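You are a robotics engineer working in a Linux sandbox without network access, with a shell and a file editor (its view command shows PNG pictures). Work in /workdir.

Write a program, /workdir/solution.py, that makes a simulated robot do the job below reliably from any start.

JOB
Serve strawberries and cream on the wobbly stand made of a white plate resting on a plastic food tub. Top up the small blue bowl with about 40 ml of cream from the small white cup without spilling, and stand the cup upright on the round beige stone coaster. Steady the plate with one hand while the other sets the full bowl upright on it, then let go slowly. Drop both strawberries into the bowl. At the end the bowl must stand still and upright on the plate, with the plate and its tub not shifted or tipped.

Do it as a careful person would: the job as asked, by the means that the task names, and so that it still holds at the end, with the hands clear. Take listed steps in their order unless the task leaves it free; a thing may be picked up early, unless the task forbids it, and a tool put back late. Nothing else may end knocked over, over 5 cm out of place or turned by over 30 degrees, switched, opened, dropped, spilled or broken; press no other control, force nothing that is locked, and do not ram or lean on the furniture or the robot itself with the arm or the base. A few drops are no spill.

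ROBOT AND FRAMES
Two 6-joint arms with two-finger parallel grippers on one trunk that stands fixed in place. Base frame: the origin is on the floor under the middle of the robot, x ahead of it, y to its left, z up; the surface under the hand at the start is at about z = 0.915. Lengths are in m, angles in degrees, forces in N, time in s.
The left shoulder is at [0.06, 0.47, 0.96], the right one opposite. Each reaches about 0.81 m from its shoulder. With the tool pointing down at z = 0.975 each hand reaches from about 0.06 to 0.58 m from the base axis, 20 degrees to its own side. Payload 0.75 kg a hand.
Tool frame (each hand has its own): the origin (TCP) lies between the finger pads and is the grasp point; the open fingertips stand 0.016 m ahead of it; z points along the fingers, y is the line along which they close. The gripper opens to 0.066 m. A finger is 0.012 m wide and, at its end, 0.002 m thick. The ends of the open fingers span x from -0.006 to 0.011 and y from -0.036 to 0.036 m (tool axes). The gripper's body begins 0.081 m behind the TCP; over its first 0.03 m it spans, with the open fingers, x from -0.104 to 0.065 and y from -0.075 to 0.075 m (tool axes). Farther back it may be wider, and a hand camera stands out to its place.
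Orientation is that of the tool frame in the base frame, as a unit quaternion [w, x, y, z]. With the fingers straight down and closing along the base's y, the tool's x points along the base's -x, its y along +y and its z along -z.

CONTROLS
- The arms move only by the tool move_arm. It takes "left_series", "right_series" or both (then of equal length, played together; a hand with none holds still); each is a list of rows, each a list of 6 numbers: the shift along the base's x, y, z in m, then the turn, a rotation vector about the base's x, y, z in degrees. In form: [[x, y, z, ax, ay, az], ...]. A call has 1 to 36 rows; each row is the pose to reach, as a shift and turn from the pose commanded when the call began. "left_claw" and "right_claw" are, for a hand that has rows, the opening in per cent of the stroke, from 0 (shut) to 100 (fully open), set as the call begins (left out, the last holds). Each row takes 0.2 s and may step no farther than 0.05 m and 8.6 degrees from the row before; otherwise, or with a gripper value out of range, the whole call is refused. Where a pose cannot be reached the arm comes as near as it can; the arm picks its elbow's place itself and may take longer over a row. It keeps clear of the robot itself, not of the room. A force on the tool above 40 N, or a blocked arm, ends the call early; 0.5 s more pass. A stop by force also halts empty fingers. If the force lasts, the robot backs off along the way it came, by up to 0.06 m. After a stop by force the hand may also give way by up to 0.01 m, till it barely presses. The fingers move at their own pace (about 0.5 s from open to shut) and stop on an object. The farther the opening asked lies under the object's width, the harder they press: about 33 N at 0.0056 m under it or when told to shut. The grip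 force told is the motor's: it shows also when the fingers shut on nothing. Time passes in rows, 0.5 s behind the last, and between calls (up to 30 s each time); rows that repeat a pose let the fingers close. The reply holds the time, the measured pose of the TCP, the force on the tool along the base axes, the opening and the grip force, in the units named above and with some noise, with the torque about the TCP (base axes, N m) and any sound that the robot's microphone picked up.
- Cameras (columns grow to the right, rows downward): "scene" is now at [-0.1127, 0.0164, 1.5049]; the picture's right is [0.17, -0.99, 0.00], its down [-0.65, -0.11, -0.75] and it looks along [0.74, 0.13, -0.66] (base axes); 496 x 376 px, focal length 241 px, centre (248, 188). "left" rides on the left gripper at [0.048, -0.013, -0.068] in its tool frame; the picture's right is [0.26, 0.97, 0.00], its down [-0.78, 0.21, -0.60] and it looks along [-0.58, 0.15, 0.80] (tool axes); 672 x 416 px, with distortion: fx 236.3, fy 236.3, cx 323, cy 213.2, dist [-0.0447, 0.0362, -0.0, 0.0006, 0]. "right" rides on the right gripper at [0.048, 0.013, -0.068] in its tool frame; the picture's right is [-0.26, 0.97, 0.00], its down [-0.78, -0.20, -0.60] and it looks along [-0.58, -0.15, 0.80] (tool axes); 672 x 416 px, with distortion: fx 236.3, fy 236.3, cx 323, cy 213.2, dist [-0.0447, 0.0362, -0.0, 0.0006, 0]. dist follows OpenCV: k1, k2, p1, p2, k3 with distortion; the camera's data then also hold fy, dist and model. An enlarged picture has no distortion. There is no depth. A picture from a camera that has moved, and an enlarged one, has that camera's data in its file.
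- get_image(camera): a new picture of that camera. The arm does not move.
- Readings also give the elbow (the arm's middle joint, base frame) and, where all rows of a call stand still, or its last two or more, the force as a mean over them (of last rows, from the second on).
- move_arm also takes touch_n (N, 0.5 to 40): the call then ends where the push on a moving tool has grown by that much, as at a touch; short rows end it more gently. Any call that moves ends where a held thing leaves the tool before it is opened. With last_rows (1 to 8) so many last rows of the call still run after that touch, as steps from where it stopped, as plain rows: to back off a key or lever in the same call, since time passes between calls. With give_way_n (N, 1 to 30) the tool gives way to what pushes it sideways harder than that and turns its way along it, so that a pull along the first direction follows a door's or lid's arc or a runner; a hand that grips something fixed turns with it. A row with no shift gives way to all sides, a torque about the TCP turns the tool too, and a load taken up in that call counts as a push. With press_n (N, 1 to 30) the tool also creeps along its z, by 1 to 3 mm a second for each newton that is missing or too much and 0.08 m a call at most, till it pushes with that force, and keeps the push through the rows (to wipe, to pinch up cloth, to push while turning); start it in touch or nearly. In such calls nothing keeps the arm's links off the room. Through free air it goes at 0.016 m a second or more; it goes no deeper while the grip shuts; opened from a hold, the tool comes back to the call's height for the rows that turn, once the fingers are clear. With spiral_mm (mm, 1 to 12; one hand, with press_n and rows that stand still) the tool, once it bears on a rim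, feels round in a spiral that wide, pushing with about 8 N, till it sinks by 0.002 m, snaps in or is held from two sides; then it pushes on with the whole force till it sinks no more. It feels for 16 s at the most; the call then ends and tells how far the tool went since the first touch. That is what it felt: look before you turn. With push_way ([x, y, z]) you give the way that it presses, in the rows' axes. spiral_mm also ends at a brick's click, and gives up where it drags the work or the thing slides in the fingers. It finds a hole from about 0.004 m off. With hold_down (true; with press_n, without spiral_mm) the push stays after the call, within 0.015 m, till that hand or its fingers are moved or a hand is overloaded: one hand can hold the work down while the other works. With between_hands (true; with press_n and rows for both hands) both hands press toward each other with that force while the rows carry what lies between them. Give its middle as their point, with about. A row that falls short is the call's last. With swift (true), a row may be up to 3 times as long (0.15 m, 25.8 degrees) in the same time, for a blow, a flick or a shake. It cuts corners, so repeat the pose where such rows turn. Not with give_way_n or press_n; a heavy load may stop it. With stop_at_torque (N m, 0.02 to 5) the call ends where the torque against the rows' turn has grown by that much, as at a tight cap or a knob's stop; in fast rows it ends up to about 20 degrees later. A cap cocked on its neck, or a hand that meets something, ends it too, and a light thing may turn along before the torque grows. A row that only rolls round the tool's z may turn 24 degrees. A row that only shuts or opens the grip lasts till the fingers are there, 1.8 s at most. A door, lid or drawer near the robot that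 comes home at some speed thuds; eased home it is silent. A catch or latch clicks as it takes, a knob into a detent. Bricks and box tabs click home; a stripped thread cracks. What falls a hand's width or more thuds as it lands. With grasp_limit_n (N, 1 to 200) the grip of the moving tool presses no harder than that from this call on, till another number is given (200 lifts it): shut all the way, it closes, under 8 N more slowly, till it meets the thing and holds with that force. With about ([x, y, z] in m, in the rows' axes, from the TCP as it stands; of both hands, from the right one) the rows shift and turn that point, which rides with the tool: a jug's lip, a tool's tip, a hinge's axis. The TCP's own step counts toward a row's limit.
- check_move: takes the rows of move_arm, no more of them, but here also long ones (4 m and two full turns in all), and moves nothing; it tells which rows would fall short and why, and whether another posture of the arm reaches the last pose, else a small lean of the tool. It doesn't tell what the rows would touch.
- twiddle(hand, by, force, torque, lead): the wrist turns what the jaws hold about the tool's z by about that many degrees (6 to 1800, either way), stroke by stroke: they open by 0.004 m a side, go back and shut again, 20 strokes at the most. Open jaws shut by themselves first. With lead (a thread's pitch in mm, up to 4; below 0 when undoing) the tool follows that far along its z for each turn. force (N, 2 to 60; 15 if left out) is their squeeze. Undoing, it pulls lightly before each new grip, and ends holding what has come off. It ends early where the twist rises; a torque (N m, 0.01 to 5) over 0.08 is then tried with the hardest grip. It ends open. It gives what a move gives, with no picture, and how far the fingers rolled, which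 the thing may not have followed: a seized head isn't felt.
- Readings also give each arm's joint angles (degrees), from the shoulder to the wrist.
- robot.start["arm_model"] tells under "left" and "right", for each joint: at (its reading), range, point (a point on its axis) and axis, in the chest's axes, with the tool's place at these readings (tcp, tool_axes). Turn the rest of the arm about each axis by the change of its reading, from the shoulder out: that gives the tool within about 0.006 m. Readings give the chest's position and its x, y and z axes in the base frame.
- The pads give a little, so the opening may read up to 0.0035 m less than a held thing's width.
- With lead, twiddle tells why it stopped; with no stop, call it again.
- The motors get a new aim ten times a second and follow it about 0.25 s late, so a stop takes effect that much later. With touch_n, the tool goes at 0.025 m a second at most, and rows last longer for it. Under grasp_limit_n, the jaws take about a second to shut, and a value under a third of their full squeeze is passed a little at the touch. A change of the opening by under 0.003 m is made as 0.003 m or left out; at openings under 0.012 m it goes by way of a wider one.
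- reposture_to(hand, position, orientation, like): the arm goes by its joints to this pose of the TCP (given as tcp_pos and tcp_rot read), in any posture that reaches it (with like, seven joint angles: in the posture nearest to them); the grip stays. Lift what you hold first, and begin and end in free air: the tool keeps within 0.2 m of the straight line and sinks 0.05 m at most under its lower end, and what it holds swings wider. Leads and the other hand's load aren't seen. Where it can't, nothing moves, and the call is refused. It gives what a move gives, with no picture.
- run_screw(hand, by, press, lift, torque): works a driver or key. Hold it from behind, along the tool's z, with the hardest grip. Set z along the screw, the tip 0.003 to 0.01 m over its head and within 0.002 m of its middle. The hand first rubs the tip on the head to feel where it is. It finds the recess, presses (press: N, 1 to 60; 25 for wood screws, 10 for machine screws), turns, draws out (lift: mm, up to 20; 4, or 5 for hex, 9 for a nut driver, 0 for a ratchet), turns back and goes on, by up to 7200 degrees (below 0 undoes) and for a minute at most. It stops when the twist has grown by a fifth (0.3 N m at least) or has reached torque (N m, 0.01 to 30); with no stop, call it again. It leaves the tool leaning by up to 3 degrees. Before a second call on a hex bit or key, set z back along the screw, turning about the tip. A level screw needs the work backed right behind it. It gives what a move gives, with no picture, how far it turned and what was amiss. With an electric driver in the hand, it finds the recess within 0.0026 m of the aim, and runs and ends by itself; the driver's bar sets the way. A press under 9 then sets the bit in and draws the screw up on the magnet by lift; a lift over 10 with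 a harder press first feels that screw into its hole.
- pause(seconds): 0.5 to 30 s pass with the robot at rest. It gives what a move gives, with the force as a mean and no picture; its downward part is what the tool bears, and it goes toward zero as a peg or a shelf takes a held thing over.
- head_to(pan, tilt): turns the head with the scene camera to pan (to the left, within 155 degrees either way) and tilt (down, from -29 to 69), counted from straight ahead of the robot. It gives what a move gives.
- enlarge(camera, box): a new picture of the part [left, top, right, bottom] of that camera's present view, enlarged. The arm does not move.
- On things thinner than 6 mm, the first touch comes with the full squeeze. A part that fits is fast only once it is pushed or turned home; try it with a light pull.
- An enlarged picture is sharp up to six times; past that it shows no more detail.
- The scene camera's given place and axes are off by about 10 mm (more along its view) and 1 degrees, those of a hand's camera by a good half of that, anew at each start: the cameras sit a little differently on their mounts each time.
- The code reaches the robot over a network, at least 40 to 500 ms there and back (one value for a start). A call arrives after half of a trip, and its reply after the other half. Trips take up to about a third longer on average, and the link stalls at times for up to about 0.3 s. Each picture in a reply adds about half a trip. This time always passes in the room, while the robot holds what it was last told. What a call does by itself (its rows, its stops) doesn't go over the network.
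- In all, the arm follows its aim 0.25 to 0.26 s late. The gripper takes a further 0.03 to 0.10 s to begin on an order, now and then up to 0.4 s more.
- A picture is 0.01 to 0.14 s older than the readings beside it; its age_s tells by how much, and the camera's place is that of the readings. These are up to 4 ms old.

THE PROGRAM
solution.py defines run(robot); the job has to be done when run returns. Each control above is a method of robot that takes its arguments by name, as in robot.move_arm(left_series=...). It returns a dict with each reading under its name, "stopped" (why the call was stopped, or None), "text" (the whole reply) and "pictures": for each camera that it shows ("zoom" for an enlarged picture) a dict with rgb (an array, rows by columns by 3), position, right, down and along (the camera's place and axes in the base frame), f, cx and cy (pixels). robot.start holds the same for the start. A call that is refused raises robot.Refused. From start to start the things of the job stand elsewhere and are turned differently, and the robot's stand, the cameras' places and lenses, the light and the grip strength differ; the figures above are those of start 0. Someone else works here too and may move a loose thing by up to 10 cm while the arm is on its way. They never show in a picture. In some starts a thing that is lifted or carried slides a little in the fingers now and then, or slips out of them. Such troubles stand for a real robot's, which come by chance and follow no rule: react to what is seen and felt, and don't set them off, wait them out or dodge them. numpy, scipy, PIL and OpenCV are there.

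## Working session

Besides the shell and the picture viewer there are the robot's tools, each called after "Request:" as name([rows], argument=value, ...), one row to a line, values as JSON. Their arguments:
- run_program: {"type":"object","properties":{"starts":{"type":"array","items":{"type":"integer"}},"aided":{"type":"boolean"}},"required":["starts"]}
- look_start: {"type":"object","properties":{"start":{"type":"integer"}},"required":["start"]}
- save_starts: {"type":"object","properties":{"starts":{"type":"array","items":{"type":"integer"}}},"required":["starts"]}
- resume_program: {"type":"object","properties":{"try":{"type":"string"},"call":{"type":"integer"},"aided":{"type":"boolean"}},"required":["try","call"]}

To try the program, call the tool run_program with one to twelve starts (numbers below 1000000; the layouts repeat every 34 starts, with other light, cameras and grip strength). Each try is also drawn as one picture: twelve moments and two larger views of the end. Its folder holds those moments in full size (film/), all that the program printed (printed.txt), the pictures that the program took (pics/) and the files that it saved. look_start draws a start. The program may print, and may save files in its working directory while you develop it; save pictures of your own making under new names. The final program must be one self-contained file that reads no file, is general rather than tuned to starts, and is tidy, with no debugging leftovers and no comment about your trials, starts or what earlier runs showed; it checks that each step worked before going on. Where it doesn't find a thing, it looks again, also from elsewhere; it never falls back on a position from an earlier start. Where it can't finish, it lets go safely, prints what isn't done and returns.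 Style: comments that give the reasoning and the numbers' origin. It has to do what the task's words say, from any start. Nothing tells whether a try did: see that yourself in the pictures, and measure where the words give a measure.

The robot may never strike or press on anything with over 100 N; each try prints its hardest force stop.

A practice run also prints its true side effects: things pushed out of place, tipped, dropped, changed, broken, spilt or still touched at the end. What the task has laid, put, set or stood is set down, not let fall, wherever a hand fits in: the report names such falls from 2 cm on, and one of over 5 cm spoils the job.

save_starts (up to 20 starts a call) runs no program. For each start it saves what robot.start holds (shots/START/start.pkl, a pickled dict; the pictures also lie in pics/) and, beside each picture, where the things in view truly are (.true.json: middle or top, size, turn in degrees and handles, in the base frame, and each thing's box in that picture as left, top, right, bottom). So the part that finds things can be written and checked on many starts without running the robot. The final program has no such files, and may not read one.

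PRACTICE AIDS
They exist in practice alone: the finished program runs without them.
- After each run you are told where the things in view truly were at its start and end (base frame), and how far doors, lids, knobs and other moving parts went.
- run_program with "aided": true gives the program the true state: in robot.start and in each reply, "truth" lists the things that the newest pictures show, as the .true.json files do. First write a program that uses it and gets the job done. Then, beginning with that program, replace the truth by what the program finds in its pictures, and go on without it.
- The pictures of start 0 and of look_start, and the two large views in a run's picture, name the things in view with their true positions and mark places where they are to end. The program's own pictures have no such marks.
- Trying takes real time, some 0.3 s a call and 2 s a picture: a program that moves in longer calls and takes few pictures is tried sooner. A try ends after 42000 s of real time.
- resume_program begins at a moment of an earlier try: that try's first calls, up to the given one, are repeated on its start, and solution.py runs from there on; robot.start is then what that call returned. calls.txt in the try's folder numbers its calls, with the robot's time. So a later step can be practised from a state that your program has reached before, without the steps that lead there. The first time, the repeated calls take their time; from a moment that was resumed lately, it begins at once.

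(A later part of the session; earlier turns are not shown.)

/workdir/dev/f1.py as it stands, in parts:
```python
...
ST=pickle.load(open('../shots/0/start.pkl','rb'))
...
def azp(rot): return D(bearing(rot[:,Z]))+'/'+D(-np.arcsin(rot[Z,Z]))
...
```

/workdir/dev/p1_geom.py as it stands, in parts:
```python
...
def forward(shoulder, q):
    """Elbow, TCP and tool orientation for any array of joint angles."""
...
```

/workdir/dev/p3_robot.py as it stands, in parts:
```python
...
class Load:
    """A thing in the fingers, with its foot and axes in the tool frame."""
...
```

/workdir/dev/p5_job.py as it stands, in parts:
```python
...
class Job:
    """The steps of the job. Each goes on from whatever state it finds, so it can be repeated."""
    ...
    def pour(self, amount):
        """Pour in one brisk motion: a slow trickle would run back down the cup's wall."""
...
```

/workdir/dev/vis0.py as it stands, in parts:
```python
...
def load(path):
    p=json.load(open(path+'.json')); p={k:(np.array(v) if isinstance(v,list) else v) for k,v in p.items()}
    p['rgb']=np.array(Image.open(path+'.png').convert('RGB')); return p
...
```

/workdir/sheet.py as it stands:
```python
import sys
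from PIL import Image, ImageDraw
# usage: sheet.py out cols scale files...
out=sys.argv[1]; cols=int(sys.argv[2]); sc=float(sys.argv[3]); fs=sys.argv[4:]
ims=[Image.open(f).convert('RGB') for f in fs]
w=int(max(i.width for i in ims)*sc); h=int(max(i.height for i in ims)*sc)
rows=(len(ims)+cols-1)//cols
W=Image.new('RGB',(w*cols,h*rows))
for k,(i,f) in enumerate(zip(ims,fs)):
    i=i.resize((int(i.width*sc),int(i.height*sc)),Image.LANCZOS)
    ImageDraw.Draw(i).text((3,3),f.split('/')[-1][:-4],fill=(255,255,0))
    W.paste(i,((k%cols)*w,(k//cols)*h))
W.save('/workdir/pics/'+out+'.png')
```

```bash
cd /workdir && grep -v " error \|truth lid\|locate_\|review_" runs/018_start48/log.txt | sed -n '/INJECT slip/,$p' | head -70 | cut -c1-200
```

```text
(no output)
```

```bash
cd /workdir && grep -v " error \|truth lid\|locate_\|review_" runs/018_start48/log.txt | sed -n '/== add_berry/,$p' | head -90 | cut -c1-200; ls runs/018_start42/film; sed -n 60,69p runs/018_start42/calls.txt
```

```text
[ 310.3 c190] == add_berry (real 1280)
[ 310.3 c190] == tuck right (real 1281)
[ 310.3 c190] == take_berry left strawberry (real 1281)
[ 310.3 c190] INJECT berry strawberry map off by [35.9 17.6  0. ]
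[ 310.3 c190] == introduce left (real 1281)
[ 310.3 c190]     pick merit -0.00
[ 310.3 c190] == approach left strawberry     (real 1281)
[ 312.1 c191]     grip l 0.0520 -> 0.0522 0.2 tcp [ 484.6   88.5 1074.4]
[ 317.7 c192]     travel l to [ 402.7  354.8 1022.3] [-23.  70.] q [-20. -15. 116.  -1.  59.   3.] miss [0.1 0.5 2.1] learnt [[-0.0, 0.4], [-0.0, -0.1]]
[ 317.7 c195]   f101 seek_straw sup 0.89 seen 1.00 score 0.34/0.33 chi 0 d [ 2.9  1.5 -0.8] 
[ 317.7 c195] TROUBLE in approach the strawberry has been moved
[ 317.7 c195] == take_stock (real 1302)
[ 317.7 c195] == tuck left (real 1302)
[ 323.2 c196]     travel l to [ 219.7  526.7 1145.5] [21. 90.] q [ 20. -37. 106.  -1. 111.   0.] miss [ 0.7 -2.4 -1.4] learnt [[-0.0, 0.2], [-0.0, -0.2]]
[ 323.2 c196] == tuck right (real 1313)
[ 323.2 c197]     located plate True [429.6 -37.3 978. ] vs truth [19.6  1.7]
[ 323.2 c198]     located coaster True [ 590.4 -169.8  915. ] vs truth [20.4  0.2]
[ 323.2 c199]     located bowl True [426.7 -33.9 984.5] vs truth [18.7  2.1]
[ 323.2 c200]     located cup True [ 596.5 -177.9  922. ] vs truth [18.5  0.1]
[ 323.2 c201]     located strawberry True [394.8 325.6 915. ] vs truth [24.8  5.6]
[ 323.2 c202]     located strawberry True [424.6 204.2 915. ] vs truth [24.6  4.2]
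[ 323.2 c202] == add_berry (real 1319)
[ 323.2 c202] == tuck right (real 1319)
[ 323.2 c202] == take_berry left strawberry (real 1319)
[ 323.2 c202] == introduce left (real 1319)
[ 323.2 c202]     pick merit -0.10
[ 323.2 c202] == approach left strawberry     (real 1319)
[ 326.2 c203]     grip l 0.0520 -> 0.0522 0.1 tcp [ 220.5  523.8 1144.6]
[ 331.0 c204]     travel l to [ 388.   313.9 1026.1] [60. 80.] q [-34.  -1.  99.  10.  83. -95.] miss [ 0.3  0.4 -0.7] learnt [[-0.1, 0.3], [-0.2, -0.2]]
[ 331.0 c207]   f110 sight_straw sup 0.99 seen 1.00 score 0.36/0.08 chi 2 d [-0.5 -1.8  4.6] [-0.1 -0.4 -0.9  0.9  0.5  0.1]
[ 334.8 c208]     line l to [391.9 320.7 981.8] [60. 80.] miss [ 0.1 -2.   0.9] [-0.1 -0.2 -0.2]
[ 334.8 c209]   f111 sight_straw sup 1.00 seen 1.00 score 0.35/0.35 chi 8 d [-0.4 -7.6 -4. ] [-0.1  0.7  0.1  2.2  0.9 -0.1]
[ 336.7 c210]     line l to [391.9 320.7 981.8] [60. 80.] miss [ 0.1  0.3 -0.8] [-0.1  0.2  0.1]
[ 336.7 c211]   f112 sight_straw sup 1.00 seen 1.00 score 0.34/0.34 chi 0 d [-1.  -2.7  0.2] [-0.   0.  -0.   0.8  0.1  0.1]
[ 339.4 c212]     line l to [395.8 327.4 937.5] [60. 80.] miss [ 0.2 -0.9  1.3] [ 0.2 -0.3 -0.1]
[ 340.5 c213]     line l to [395.8 327.4 937.5] [60. 80.] miss [ 0.3 -0.6  1.1] [-0.2  0.  -0.2]
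[ 343.6 c214]     grip l 0.0000 -> 0.0389 1.3 tcp [395.5 327.  938.6]
[ 347.4 c215]       truth hulled strawberry [ 362.  306. 1018.] tilt 2
[ 347.4 c215]     line l to [ 388.   313.9 1026.1] [60. 80.] miss [-0.2  0.7 -1.8] [ 0.   0.3 -0.2]
[ 347.4 c215] TROUBLE in check_load the strawberry is not in the hand
[ 347.4 c215] == take_stock (real 1378)
[ 347.4 c215] == tuck left (real 1378)
[ 352.0 c216]       truth hulled strawberry [ 196.  509. 1135.] tilt 3
[ 352.0 c216]     travel l to [ 217.8  514.5 1146.2] [21. 90.] q [ 20. -37. 106.   0. 111.  -0.] miss [-1.2  0.8  0. ] learnt [[-0.1, 0.2], [-0.1, 0.0]]
[ 352.0 c216] == tuck right (real 1392)
[ 352.0 c217]     located plate True [429.7 -37.3 978. ] vs truth [19.7  1.7]
[ 352.0 c218]     located coaster True [ 590.1 -169.7  915. ] vs truth [20.1  0.3]
[ 352.0 c219]     located bowl True [426.8 -33.9 984.5] vs truth [18.8  2.1]
[ 352.0 c220]     located cup True [ 596.7 -178.   922. ] vs truth [18.7  0. ]
[ 352.0 c222]   f117 seek_straw sup 0.71 seen 1.00 score 0.26/0.26 chi 0 d [-3.1 -6.2 -0.4] 
[ 352.0 c222]     located strawberry True [ 780.9 -538.2  915. ] vs truth [ 380.9 -738.2]
[ 352.0 c223]     located strawberry True [424.5 204.2 915. ] vs truth [24.5  4.2]
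[ 352.0 c223] == add_berry (real 1401)
[ 352.0 c223] == tuck right (real 1402)
[ 352.0 c223] == take_berry left strawberry (real 1402)
[ 352.0 c223] == introduce left (real 1402)
[ 352.0 c223] TROUBLE in pick there is no room for the hand
[ 352.0 c223] == take_stock (real 1402)
[ 352.0 c223] == tuck left (real 1402)
[ 352.0 c223] == tuck right (real 1402)
[ 352.0 c224]       truth hulled strawberry [ 196.  509. 1134.] tilt 3
[ 352.0 c224]     located plate True [429.3 -37.3 978. ] vs truth [19.3  1.7]
[ 352.0 c225]     located coaster True [ 590.2 -169.8  915. ] vs truth [20.2  0.2]
[ 352.0 c226]     located bowl True [426.9 -33.9 984.5] vs truth [18.9  2.1]
[ 352.0 c227]     located cup True [ 596.7 -178.   922. ] vs truth [18.7  0. ]
[ 352.0 c228]     located strawberry True [ 780.4 -537.7  915. ] vs truth [ 380.4 -737.7]
[ 352.0 c229]     located strawberry True [424.5 204.3 915. ] vs truth [24.5  4.3]
[ 352.0 c229] == add_berry (real 1410)
[ 352.0 c229] == tuck right (real 1411)
[ 352.0 c229] == take_berry left strawberry (real 1411)
[ 352.0 c229] == introduce left (real 1411)
[ 352.0 c229] TROUBLE in pick there is no room for the hand
[ 352.0 c229] == take_stock (real 1411)
[ 352.0 c229] == tuck left (real 1411)
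[ 352.0 c229] == tuck right (real 1411)
[ 352.0 c230]       truth hulled strawberry [ 195.  509. 1134.] tilt 3
[ 352.0 c230]     located plate True [429.7 -37.4 978. ] vs truth [19.7  1.6]
[ 352.0 c231]     located coaster True [ 590.3 -169.7  915. ] vs truth [20.3  0.3]
[ 352.0 c232]     located bowl True [426.9 -33.9 984.5] vs truth [18.9  2.1]
[ 352.0 c233]     located cup True [ 596.7 -178.   922. ] vs truth [18.7  0. ]
[ 352.0 c234]     located strawberry True [ 780.8 -538.1  915. ] vs truth [ 380.8 -738.1]
[ 352.0 c235]     located strawberry True [424.5 204.2 915. ] vs truth [24.5  4.2]
[ 352.0 c235] == add_berry (real 1419)
[ 352.0 c235] == tuck right (real 1419)
[ 352.0 c235] == take_berry left strawberry (real 1419)
[ 352.0 c235] == introduce left (real 1419)
[ 352.0 c235] TROUBLE in pick there is no room for the hand
[ 352.0 c235] == take_stock (real 1419)
[ 352.0 c235] == tuck left (real 1419)
[ 352.0 c235] == tuck right (real 1419)
00_0s.png
01_34s.png
02_92s.png
03_136s.png
04_167s.png
05_221s.png
06_294s.png
07_327s.png
08_378s.png
09_395s.png
10_416s.png
11_462s.png
60 99.0 s move_arm
61 99.3 s enlarge
62 102.6 s move_arm
63 105.0 s move_arm
64 105.3 s enlarge
65 108.3 s move_arm
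66 108.6 s enlarge
67 113.8 s move_arm
68 114.8 s reposture_to
69 119.8 s move_arm
```

View /workdir/runs/018_start42/film.png

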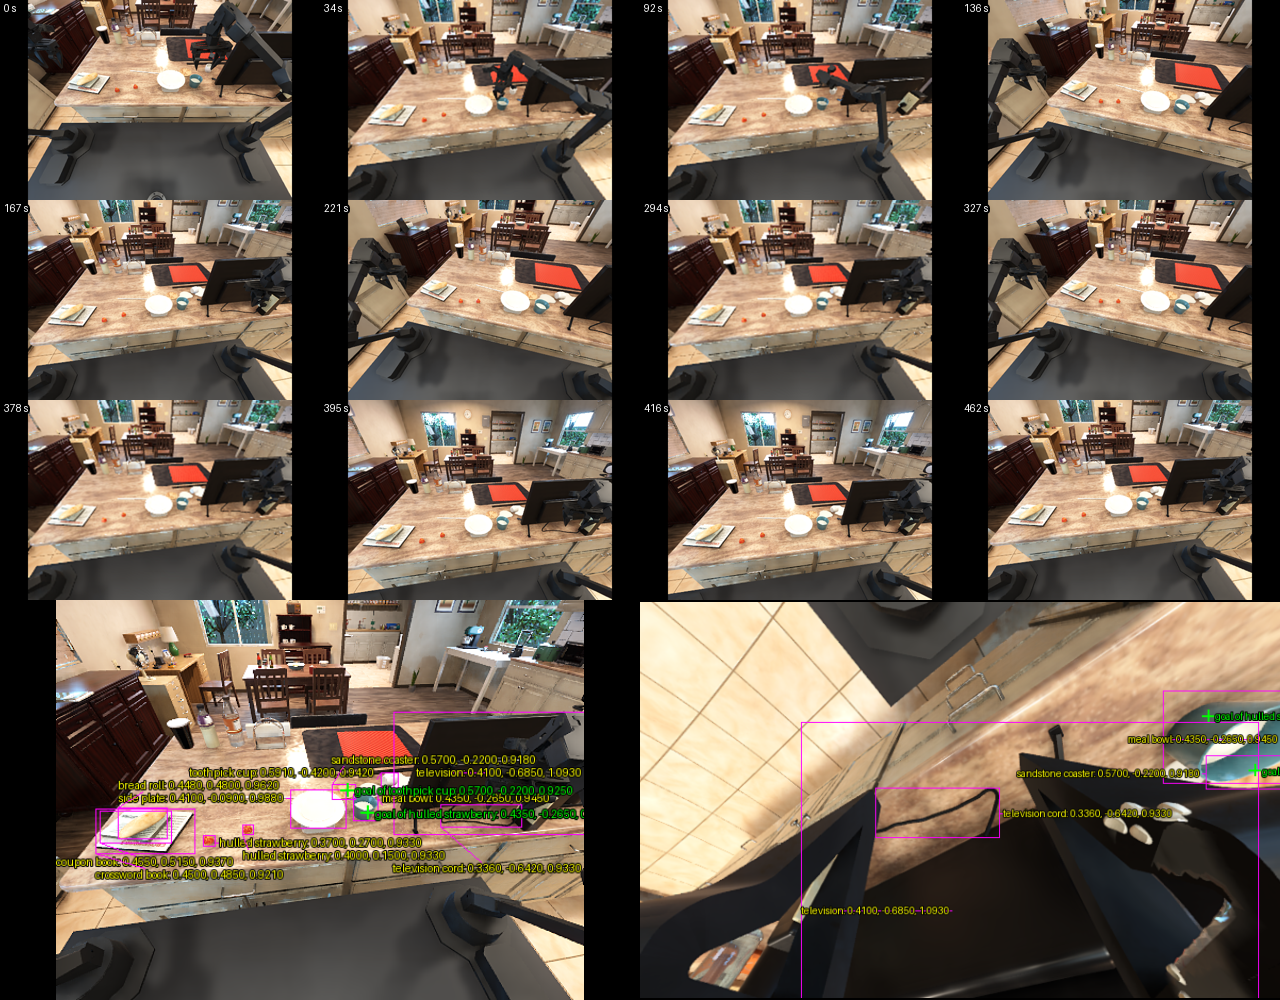

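```bash
cd /workdir && for d in runs/018_*; do echo -n "$d: "; grep -E "\] +load |== (take_cup|take_bowl|take_berry)" $d/log.txt | awk '/==/{printf "| "} / load /{for(i=1;i<=NF;i++) if($i=="load"){printf "%.1f/%s ", $(i+1)*1000, $(i+3)}}'; echo; done; echo; grep -h "grip [lr] 0.0000" runs/01[678]_*/log.txt | awk '{for(i=1;i<=NF;i++) if($i=="->" && $(i+1)>0.015 && $(i+1)<0.048) printf "%s/%s ", $(i+1), $(i+2)}'
```

```text
runs/018_start30: | 55.0/0.0 55.0/0.0 55.0/0.0 55.0/0.0 55.0/0.0 | 55.0/0.0 55.0/0.0 | 5.3/0.0 5.3/0.0 5.3/0.0 4.5/2.9 4.5/2.9 | 30.5/0.0 29.0/0.0 | 29.5/0.0 29.5/0.0 
runs/018_start36: | | 55.3/0.0 55.3/0.0 55.3/0.0 | 55.3/0.0 55.3/0.0 55.1/0.0 | 55.1/0.0 55.1/0.0 | 3.2/0.0 3.2/0.0 3.2/0.0 3.2/0.5 3.0/0.5 | 29.3/0.0 | 29.6/0.0 29.6/0.0 | 30.2/0.0 30.2/0.0 
runs/018_start37: | 56.8/0.0 56.8/0.0 56.8/0.0 | 56.8/0.0 56.8/0.0 56.8/0.0 | 56.4/0.0 | 56.4/0.0 56.4/0.9 | 3.1/0.0 3.1/0.0 3.1/0.0 3.1/0.0 3.1/0.0 | 29.9/0.0 | 29.6/0.0 29.6/0.0 | 30.3/0.0 30.3/0.0 
runs/018_start38: | | 58.3/1.4 58.3/1.3 58.3/0.8 | 58.3/0.8 58.3/0.8 56.7/0.8 | 56.7/0.8 56.7/0.8 | 3.5/0.0 3.5/0.0 3.5/0.0 3.5/0.0 3.5/0.0 | 29.2/0.0 | 30.0/0.0 30.0/0.0 | 30.2/0.0 30.2/0.0 
runs/018_start42: | | 56.6/0.6 56.2/0.6 
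runs/018_start43: | | 56.3/0.0 56.3/0.0 56.3/0.0 56.3/0.0 56.1/0.0 | 56.1/0.0 56.1/0.0 | 4.0/0.0 3.9/0.0 3.9/0.0 3.9/0.0 3.9/0.0 | | 29.9/0.0 | 34.3/0.0 34.3/0.0 | 29.5/0.0 29.5/0.0 
runs/018_start45: | 56.6/0.1 56.6/0.1 56.6/0.1 | 56.6/0.1 56.6/0.1 56.4/0.1 | 56.4/0.1 56.4/0.1 | | 4.1/0.0 4.1/0.0 4.1/0.0 3.9/0.0 3.9/0.0 | 28.5/0.0 | 27.8/0.0 27.4/0.0 | 29.4/0.0 29.4/0.0 
runs/018_start46: | 57.5/1.3 57.5/1.3 57.5/1.3 57.5/1.3 56.1/1.3 | 56.1/1.3 56.1/1.3 | | 5.3/0.1 5.3/0.1 5.3/0.1 5.3/0.1 5.3/0.1 | | 30.1/0.0 | 29.5/0.0 29.5/0.0 | 30.4/0.0 30.4/0.0 
runs/018_start47: | 56.9/0.4 56.9/0.4 56.9/0.4 | 56.9/0.4 56.9/0.4 56.7/0.4 | 56.7/1.2 56.7/1.2 | | 4.9/0.0 4.9/0.0 4.9/0.0 4.9/1.8 4.9/1.8 | 29.4/0.0 29.4/0.0 | | 29.4/0.0 29.4/0.0 
runs/018_start48: | 56.9/0.0 56.9/0.0 55.4/1.4 | 55.4/1.4 55.4/1.4 55.4/1.4 | 54.7/2.7 | 54.7/2.7 54.7/2.7 | 2.5/0.3 2.5/0.3 2.5/0.3 2.5/8.2 2.5/7.9 | | | | | | 
runs/018_start7: | 55.4/0.0 55.4/0.0 55.4/0.0 55.4/0.0 55.4/0.0 | 55.4/0.0 55.4/0.0 | 5.4/0.0 5.4/0.0 5.4/0.0 5.4/0.0 5.4/0.0 | 29.2/0.0 28.9/0.0 | 28.6/0.0 28.6/0.0 

0.0304/1.8 0.029/4.1 0.0305/2.0 0.0297/3.9 0.0293/3.7 0.0296/4.0 0.0297/3.1 0.029/3.6 0.0299/3.3 0.0304/2.2 0.0299/4.1 0.0304/1.8 0.0297/3.1 0.0303/1.6 0.0288/3.1 0.0304/2.6 0.0297/3.5 0.0296/3.5 0.0288/3.8 0.0306/2.2 0.0301/3.7 0.029/4.1 0.0288/4.1 0.0296/4.4 0.0289/4.5 0.0295/3.8 0.0299/3.2 0.03/3.2 0.0297/3.3 0.0297/3.1 0.0266/3.8 0.0281/3.7 0.0299/3.9 0.0306/1.9 0.0297/3.5 0.0293/3.1 0.0304/2.3 0.0298/2.9 0.0305/2.5 0.0295/3.4 0.0293/4.8 0.0296/3.5 0.0302/2.2 0.0299/3.5 0.0296/3.6 0.0303/2.3 0.0292/4.1 0.0151/0.1 0.03/2.3 0.0305/1.8 0.0299/3.2 0.0343/3.5 0.0295/4.1 0.0288/3.2 0.0278/3.7 0.0294/4.1 0.0301/2.8 0.0297/4.2 0.0304/2.1 0.0294/4.5 0.0294/4.6 0.0389/1.3 0.0292/4.2 0.0286/3.8 
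```

```bash
cd /workdir && python3 sheet.py a 2 1 runs/018_start42/f032* runs/018_start42/f033* runs/018_start42/f034* runs/018_start48/f117*
```

```text
(no output)
```

View /workdir/pics/a.png

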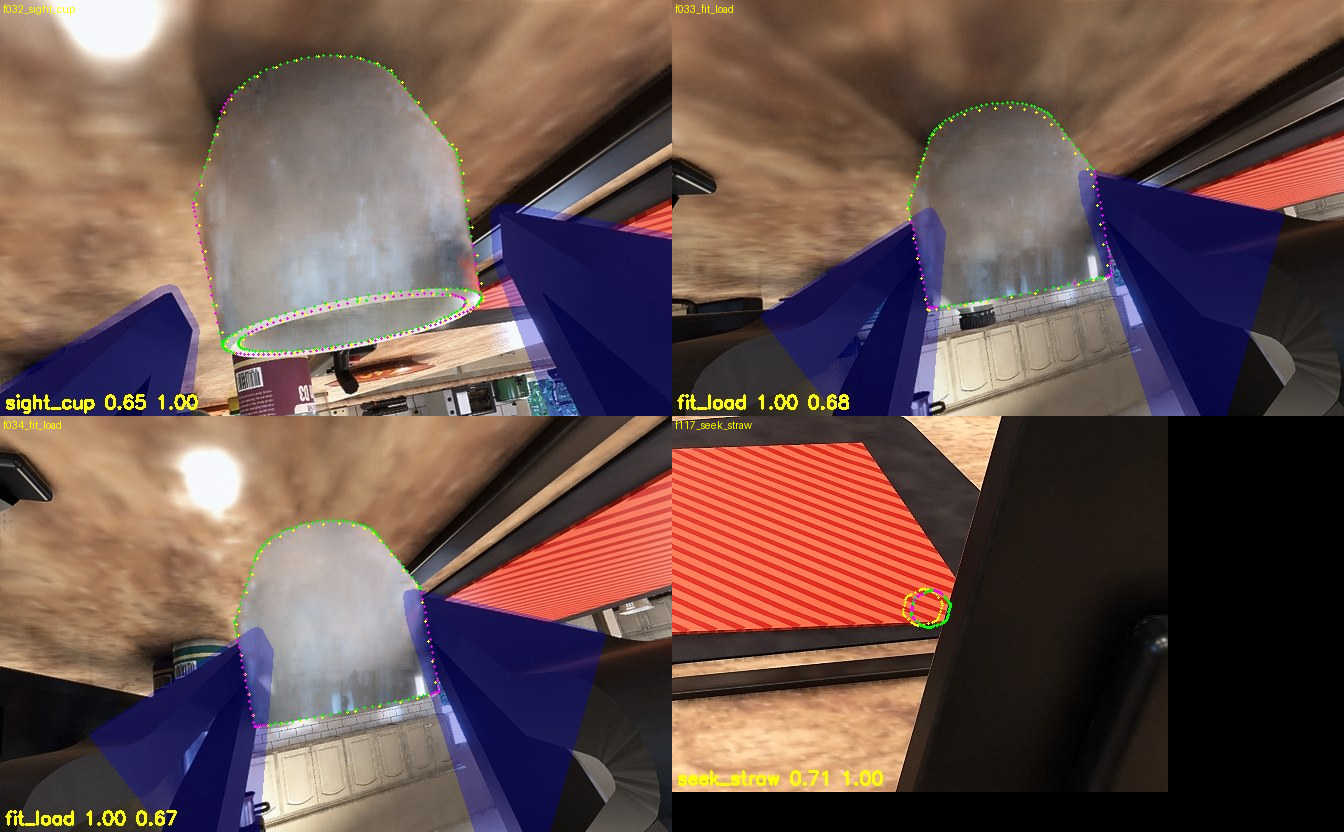

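```bash
cd /workdir/dev && cat > ld.py <<'EOF'
exec(open('f1.py').read().split("if __name__")[0])
def restore(path):
    st=pickle.load(open(path,'rb')); j=Job(type('R',(),dict(start=ST))); sc=j.scene
    items=[sc.plate,sc.coaster,sc.bowl,sc.cup,*sc.berries]
    for it,(f,s) in zip(items,st['feet']): it.foot,it.sure=f,s
    for a,d in zip(j.arms,st['arms']):
        for k,v in d.items():
            if k not in('cams','ld'): setattr(a,k,v)
        if d['ld']: a.load=Load(items[d['ld'][0]],*d['ld'][1:3])
    sc.television=st['tv']; j.head.whole=type('V',(),dict(eye=np.array([-.11,-.02,1.505])))
    for k,v in st['job'].items(): setattr(j,k,v)
    return j
EOF
cat > t5.py <<'EOF'
exec(open('ld.py').read())
j=restore('../runs/018_start42/state_c66_pour.pkl'); a=j.right; sc=j.scene
def send(q,learn=True):
    _,t,r=forward(a.shoulder,q)
    for k,(tt,rr) in enumerate(zip(t,r)): print(k+1,(tt+rr@a.load.foot)*1000,azp(rr),np.degrees(q[k]).round())
    raise SystemExit
a.send=send; j.pour(40e-6)
EOF
python3 t5.py; grep -B3 -A3 STOPPED ../runs/016_start30/log.txt | cut -c1-180 | head -20;  grep -A14 "== take_bowl" ../runs/016_start30/log.txt | head -1; grep "c1[0-9][0-9]\] .*\(line r\|truth meal\|load \)" ../runs/016_start30/log.txt | head -24 | cut -c1-150
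```

```text
1 [ 605.5 -398.7  954.9] -60/46 [ 22.  29.  73. -45.  76.  92.]
2 [ 604.6 -396.4  956.8] -60/46 [ 22.  29.  73. -45.  76.  92.]
3 [ 603.3 -392.6  959.8] -59/46 [ 23.  28.  73. -45.  76.  92.]
4 [ 601.5 -387.6  964. ] -58/46 [ 23.  28.  73. -45.  76.  91.]
5 [ 599.  -381.3  969.2] -56/46 [ 24.  27.  74. -45.  76.  90.]
6 [ 596.1 -374.   975.3] -55/46 [ 25.  26.  74. -45.  76.  89.]
7 [ 592.6 -366.   982.2] -53/46 [ 26.  25.  75. -45.  75.  88.]
8 [ 588.6 -357.5  989.7] -51/46 [ 27.  24.  75. -45.  75.  87.]
9 [ 584.  -348.6  997.7] -49/46 [ 28.  22.  76. -45.  75.  85.]
10 [ 579.  -339.7 1005.8] -47/46 [ 29.  21.  76. -44.  75.  84.]
11 [ 573.6 -331.1 1014. ] -44/46 [ 30.  20.  77. -44.  75.  83.]
12 [ 568.  -322.9 1021.9] -42/46 [ 31.  18.  77. -44.  74.  81.]
13 [ 562.2 -315.3 1029.3] -40/46 [ 32.  17.  78. -44.  74.  80.]
14 [ 556.4 -308.6 1036. ] -38/46 [ 33.  16.  78. -43.  74.  79.]
15 [ 550.8 -302.8 1041.9] -36/46 [ 34.  14.  79. -43.  74.  77.]
16 [ 545.8 -298.  1046.8] -35/46 [ 34.  13.  79. -43.  74.  76.]
17 [ 541.5 -294.3 1050.6] -33/46 [ 35.  12.  80. -43.  73.  76.]
18 [ 538.2 -291.7 1053.4] -33/46 [ 36.  12.  80. -43.  73.  75.]
19 [ 536.2 -290.1 1054.9] -32/46 [ 36.  11.  81. -43.  73.  75.]
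20 [ 535.5 -289.6 1055.5] -32/46 [ 36.  11.  81. -42.  73.  75.]
[ 205.4 c131]   f053 check_load sup 0.98 seen 0.67 score 0.25/0.22 chi 1 d [ 0.2 -1.3  0. ] [-0.6 -0.   0.4]
[ 205.4 c131]     load 0.0053 [ 31.4 -33.4  54.9] foot [ 408.8 -224.8  922.6] axis [0.3 0.3]
[ 208.8 c132]       truth meal bowl [ 410. -188.  945.] tilt 0
[ 208.8 c132] STOPPED stopped in row 10 (right hand): the held thing left the tool; the commanded pose is now the measured one
[ 209.6 c133] TROUBLE in line the right arm stopped: stopped in row 10 (right hand): the held thing left the tool; the commanded pose is now the measured one
[ 209.6 c133] == take_stock (real 969)
[ 209.6 c134]   f054 check_load sup 0.62 seen 1.00 score 0.16/0.08 chi 248 d [-28.4  10.5 -47.8] [-18.8   9.5   9.3]
[ 183.4 c115] == take_bowl (real 814)
[ 195.3 c122]     line r to [ 376.9 -180.2 1016.4] [-5. 59.] miss [ 0.6  0.9 -0.1] [ 0.2 -0.3 -0. ]
[ 197.4 c124]     line r to [ 389.6 -181.4  994.9] [-5. 59.] miss [-0.6 -0.1  0.6] [ 0.  -0.2 -0.1]
[ 199.5 c126]     line r to [ 402.4 -182.6  973.5] [-5. 59.] miss [ 0.6 -0.7 -0.1] [-0.2  0.   0. ]
[ 201.3 c128]   f052 check_load sup 0.98 seen 0.67 score 0.25/0.24 chi 1 d [ 0.3 -1.2  0. ] [-0.6 -0.1  0.3]
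[ 201.3 c128]     load 0.0053 [ 31.4 -33.4  54.9] foot [ 409.1 -225.   914.6] axis [-0.1 -0. ]
[ 203.6 c129]       truth meal bowl [ 424. -222.  948.] tilt 1
[ 203.6 c129]     line r to [ 403.3 -183.3  981.2] [-6. 59.] miss [-1.7 -0.4 -5.6] [-0.4  0.6  0. ]
[ 205.4 c130]       truth meal bowl [ 426. -221.  954.] tilt 1
[ 205.4 c130]     line r to [ 403.3 -183.3  981.2] [-6. 59.] miss [ 0.5  0.4 -0.1] [-0.2  0.3 -0.1]
[ 205.4 c131]   f053 check_load sup 0.98 seen 0.67 score 0.25/0.22 chi 1 d [ 0.2 -1.3  0. ] [-0.6 -0.   0.4]
[ 205.4 c131]     load 0.0053 [ 31.4 -33.4  54.9] foot [ 408.8 -224.8  922.6] axis [0.3 0.3]
[ 208.8 c132]       truth meal bowl [ 410. -188.  945.] tilt 0
[ 209.6 c134]   f054 check_load sup 0.62 seen 1.00 score 0.16/0.08 chi 248 d [-28.4  10.5 -47.8] [-18.8   9.5   9.3]
[ 209.6 c134]     load 0.0 [ 31.4 -33.4  54.9] foot [ 409.3 -225.   981.7] axis [-0.3 -0.2]
[ 212.7 c135]     line r to [ 403.3 -183.3 1087.7] [-6. 59.] miss [-0.6  0.7  0.8] [-0.  -0.   0.1]
[ 231.2 c145]   f061 check_load sup 0.42 seen 0.62 score 0.07/0.06 chi 12 d [-2.9  3.2 -6.2] [-2.5 -6.8  1.9]
[ 231.2 c145] TROUBLE in check_load the bowl is not in the hand
[ 234.3 c147]     line r to [ 355.8    7.9 1087.7] [77. 59.] miss [-0.1 -0.6  2.2] [-0.  -0.1  0.4]
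[ 259.1 c166]     line r to [ 368.1 -141.8 1016.4] [-13.  59.] miss [-0.8  1.  -1.2] [-0.2  0.2  0.2]
[ 261.3 c168]     line r to [ 380.6 -144.7  994.9] [-13.  59.] miss [-1.2  1.  -0.1] [0.1 0.  0.4]
[ 263.4 c170]     line r to [ 393.1 -147.6  973.5] [-13.  59.] miss [ 0.9 -0.1 -0.3] [ 0.3  0.2 -0. ]
[ 265.2 c171]       truth meal bowl [ 410. -187.  946.] tilt 1
[ 265.2 c172]   f076 check_load sup 0.92 seen 0.65 score 0.22/0.20 chi 1 d [-0.1 -1.4  1.4] [-0.8 -0.3  0.4]
[ 265.2 c172]     load 0.005 [ 30.5 -33.9  55. ] foot [ 394.4 -190.3  914.5] axis [-0. -0.]
```

```bash
cd /workdir && grep -h " sight_" runs/01[678]_*/log.txt | awk '{for(i=1;i<=NF;i++){if($i=="chi")c=$(i+1); if($i ~ /^sight_/) n=$i}; k=n " " (c<4?"a<4":c<8?"b<8":c<12?"c<12":c<16?"d<16":"e>=16"); h[k]++} END{for(k in h) print k,h[k]}' | sort | tr '\n' ';'; echo; grep " sight_" runs/01[78]_*/log.txt | awk '{for(i=1;i<=NF;i++) if($i=="chi" && $(i+1)>=10) print}' | cut -c6-170; echo; for d in runs/018_*; do echo "$d"; grep "INJECT [a-z]* [a-z]* map\|TROUBLE" $d/log.txt | cut -c1-110 | head -8; done | head -70
```

```text
sight_bowl a<4 286;sight_bowl b<8 3;sight_bowl e>=16 1;sight_coast a<4 58;sight_cup a<4 147;sight_cup b<8 2;sight_cup e>=16 1;sight_plate a<4 312;sight_straw a<4 170;sight_straw b<8 4;sight_straw c<12 1;
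018_start42/log.txt:[  47.5 c37]   f017 sight_cup sup 0.40 seen 0.90 score 0.11/0.04 chi 28 d [41.9  3.9 -2.8] [  1.6   1.3   0.5   2.4  -0.9 -11.3]

runs/018_start30
runs/018_start36
[  11.8 c24] INJECT cup cup map off by [-70.5  70.9   0. ]
[  39.6 c37] TROUBLE in approach the cup has been moved
[  92.4 c66] INJECT pour bowl map off by [ 0.4 15.   0. ]
[ 103.5 c71] TROUBLE in pour the bowl has been moved
[ 367.1 c221] TROUBLE in check_load the strawberry is not in the hand
runs/018_start37
[  66.2 c50] INJECT pour bowl map off by [ 53.7 -84.4   0. ]
[  66.2 c50] TROUBLE in pick there is no room for the hand
[ 113.8 c77] INJECT coaster coaster map off by [ 25.  -65.4   0. ]
[ 121.2 c81] TROUBLE in set_down the coaster has been moved
[ 352.2 c207] TROUBLE in check_load the strawberry is not in the hand
runs/018_start38
[  13.1 c24] INJECT cup cup map off by [-65.  76.   0.]
[  28.0 c29] TROUBLE in pick there is no room for the hand
[  74.8 c55] INJECT pour bowl map off by [-11.2 -10.    0. ]
[  91.3 c59] TROUBLE in pour the bowl has been moved
[ 339.3 c200] TROUBLE in check_load the strawberry is not in the hand
runs/018_start42
[  14.0 c24] INJECT cup cup map off by [16.  68.1  0. ]
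[  47.5 c37] TROUBLE in sight the right camera does not show the cup where it was
[ 114.8 c68] TROUBLE in travel the right arm stopped: stopped in row 15 (right hand): the held thing left the 
[ 114.8 c68] TROUBLE in check_load the cup is not in the hand
[ 209.9 c155] TROUBLE in find the cup is nowhere to be seen
[ 293.7 c239] TROUBLE in find the cup is nowhere to be seen
[ 378.0 c323] TROUBLE in find the cup is nowhere to be seen
[ 461.9 c409] TROUBLE in find the cup is nowhere to be seen
runs/018_start43
[  13.0 c25] INJECT cup cup map off by [14.3  4.4  0. ]
[  41.4 c35] TROUBLE in approach the cup has been moved
[ 284.5 c169] INJECT berry strawberry map off by [-14.3   4.5   0. ]
[ 292.3 c172] TROUBLE in approach the strawberry has been moved
[ 345.6 c202] TROUBLE in check_load the strawberry is not in the hand
runs/018_start45
[  57.4 c47] INJECT pour bowl map off by [-5.9 13.8  0. ]
[  73.6 c52] TROUBLE in pour the bowl has been moved
[ 200.8 c128] INJECT bowl bowl map off by [-8.7 12.2  0. ]
[ 207.1 c132] TROUBLE in approach the bowl has been moved
[ 343.4 c206] TROUBLE in check_load the strawberry is not in the hand
runs/018_start46
[ 199.2 c112] INJECT bowl bowl map off by [ 75.8 -65.3   0. ]
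[ 209.9 c119] TROUBLE in approach the bowl has been moved
[ 324.0 c178] INJECT berry strawberry map off by [69.9 -4.5  0. ]
[ 332.6 c183] TROUBLE in approach the strawberry has been moved
[ 385.6 c211] TROUBLE in check_load the strawberry is not in the hand
runs/018_start47
[  11.9 c24] INJECT cup cup map off by [-3.6 14.6  0. ]
[  62.5 c50] INJECT pour bowl map off by [-13.8   5.8   0. ]
[  77.1 c53] TROUBLE in pour the bowl has been moved
[ 201.5 c124] INJECT bowl bowl map off by [-43.2  90.2   0. ]
[ 207.9 c130] TROUBLE in approach the bowl has been moved
[ 362.9 c243] TROUBLE in pick there is no room for the hand
runs/018_start48
[  59.4 c48] INJECT pour bowl map off by [13.2 -7.2  0. ]
[  69.3 c52] TROUBLE in pour the bowl has been moved
[ 111.4 c76] INJECT coaster coaster map off by [58.2 81.3  0. ]
[ 124.5 c81] TROUBLE in set_down the coaster has been moved
[ 310.3 c190] INJECT berry strawberry map off by [35.9 17.6  0. ]
[ 317.7 c195] TROUBLE in approach the strawberry has been moved
[ 347.4 c215] TROUBLE in check_load the strawberry is not in the hand
[ 352.0 c223] TROUBLE in pick there is no room for the hand
runs/018_start7
```

```bash
cd /workdir && for d in runs/018_start{7,30,36,37,38,43,45,46,47,48}; do echo "$d: $(grep 'truth side plate\|truth food tub\|truth sandstone\|truth wrapped\|truth tele' $d/log.txt | sed 's/.*c\([0-9]*\)\] *truth \([a-z]*\) [a-z]* /c\1 \2/' | tr -s ' ' | tr '\n' ';' | cut -c1-420)"; done; grep -h "force [lr]" runs/018_*/log.txt | awk '{for(i=1;i<=NF;i++) if($i=="force") print $(i+2)}' | sort -n | tail -3
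```

```text
runs/018_start7: c144 side[510. -89. 988.] tilt 0;c144 food[510. -89. 945.] tilt 0;c145 side[511. -89. 988.] tilt 0;
runs/018_start30: c120 side[410. 11. 988.] tilt 1;c122 side[410. 11. 988.] tilt 0;c127 food[410. 11. 945.] tilt 0;c145 side[410. 12. 988.] tilt 0;
runs/018_start36: c151 side[410. -40. 988.] tilt 1;c152 side[410. -40. 988.] tilt 0;c168 side[410. -39. 988.] tilt 0;c178 side[411. -39. 988.] tilt 0;c186 food[410. -39. 945.] tilt 0;c188 food[411. -39. 944.] tilt 0;c189 food[411. -39. 945.] tilt 0;
runs/018_start37: c183 side[410. 11. 988.] tilt 0;
runs/018_start38: c131 side[510. -89. 989.] tilt 1;c131 food[510. -90. 945.] tilt 1;c132 side[510. -89. 988.] tilt 1;c132 food[510. -90. 945.] tilt 0;c133 side[510. -89. 988.] tilt 0;c143 food[510. -89. 945.] tilt 0;
runs/018_start43: c126 side[510. -89. 988.] tilt 0;c128 food[510. -89. 945.] tilt 0;c144 side[510. -88. 988.] tilt 0;c162 food[510. -88. 945.] tilt 0;
runs/018_start45: c128 side[510. -89. 988.] tilt 1;c129 food[510. -89. 945.] tilt 0;c130 side[510. -89. 988.] tilt 0;c140 side[510. -88. 988.] tilt 0;c141 side[510. -88. 988.] tilt 1;c160 food[510. -88. 945.] tilt 0;c170 side[510. -88. 988.] tilt 0;c171 side[509. -88. 988.] tilt 0;c172 side[510. -87. 988.] tilt 0;c178 side[510. -88. 988.] tilt 0;c180 side[510. -87. 988.] tilt 0;
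runs/018_start46: c135 side[410. 11. 988.] tilt 0;c153 food[410. 11. 945.] tilt 0;
runs/018_start47: c124 side[511. -89. 988.] tilt 1;c126 side[511. -89. 988.] tilt 0;c142 food[510. -89. 945.] tilt 0;c179 side[510. -89. 988.] tilt 0;c189 side[511. -89. 988.] tilt 0;c192 side[510. -89. 988.] tilt 0;c207 side[511. -89. 988.] tilt 0;c209 side[511. -88. 988.] tilt 0;c211 food[510. -89. 944.] tilt 0;c212 food[510. -89. 945.] tilt 0;
runs/018_start48: c149 side[410. -39. 988.] tilt 0;c159 food[410. -39. 945.] tilt 0;c176 food[410. -39. 944.] tilt 0;c178 food[410. -39. 945.] tilt 0;
33
33
34
```

```bash
cd /workdir; wc -l dev/p*.py; cat dev/build.sh
```

```text
  238 dev/p1_geom.py
  457 dev/p2_vision.py
  362 dev/p3_robot.py
  181 dev/p4_map.py
  667 dev/p5_job.py
 1905 total
#!/bin/bash
# build.sh [final|inject]
cd /workdir/dev
if [ "$1" = final ]; then cat p[1-5]_*.py > ../solution.py; elif [ "$1" = inject ]; then cat p[1-5]_*.py wrap.py inject.py > ../solution.py; else cat p[1-5]_*.py wrap.py > ../solution.py; fi
python3 -m py_compile ../solution.py && wc -l ../solution.py; rm -rf ../__pycache__
```

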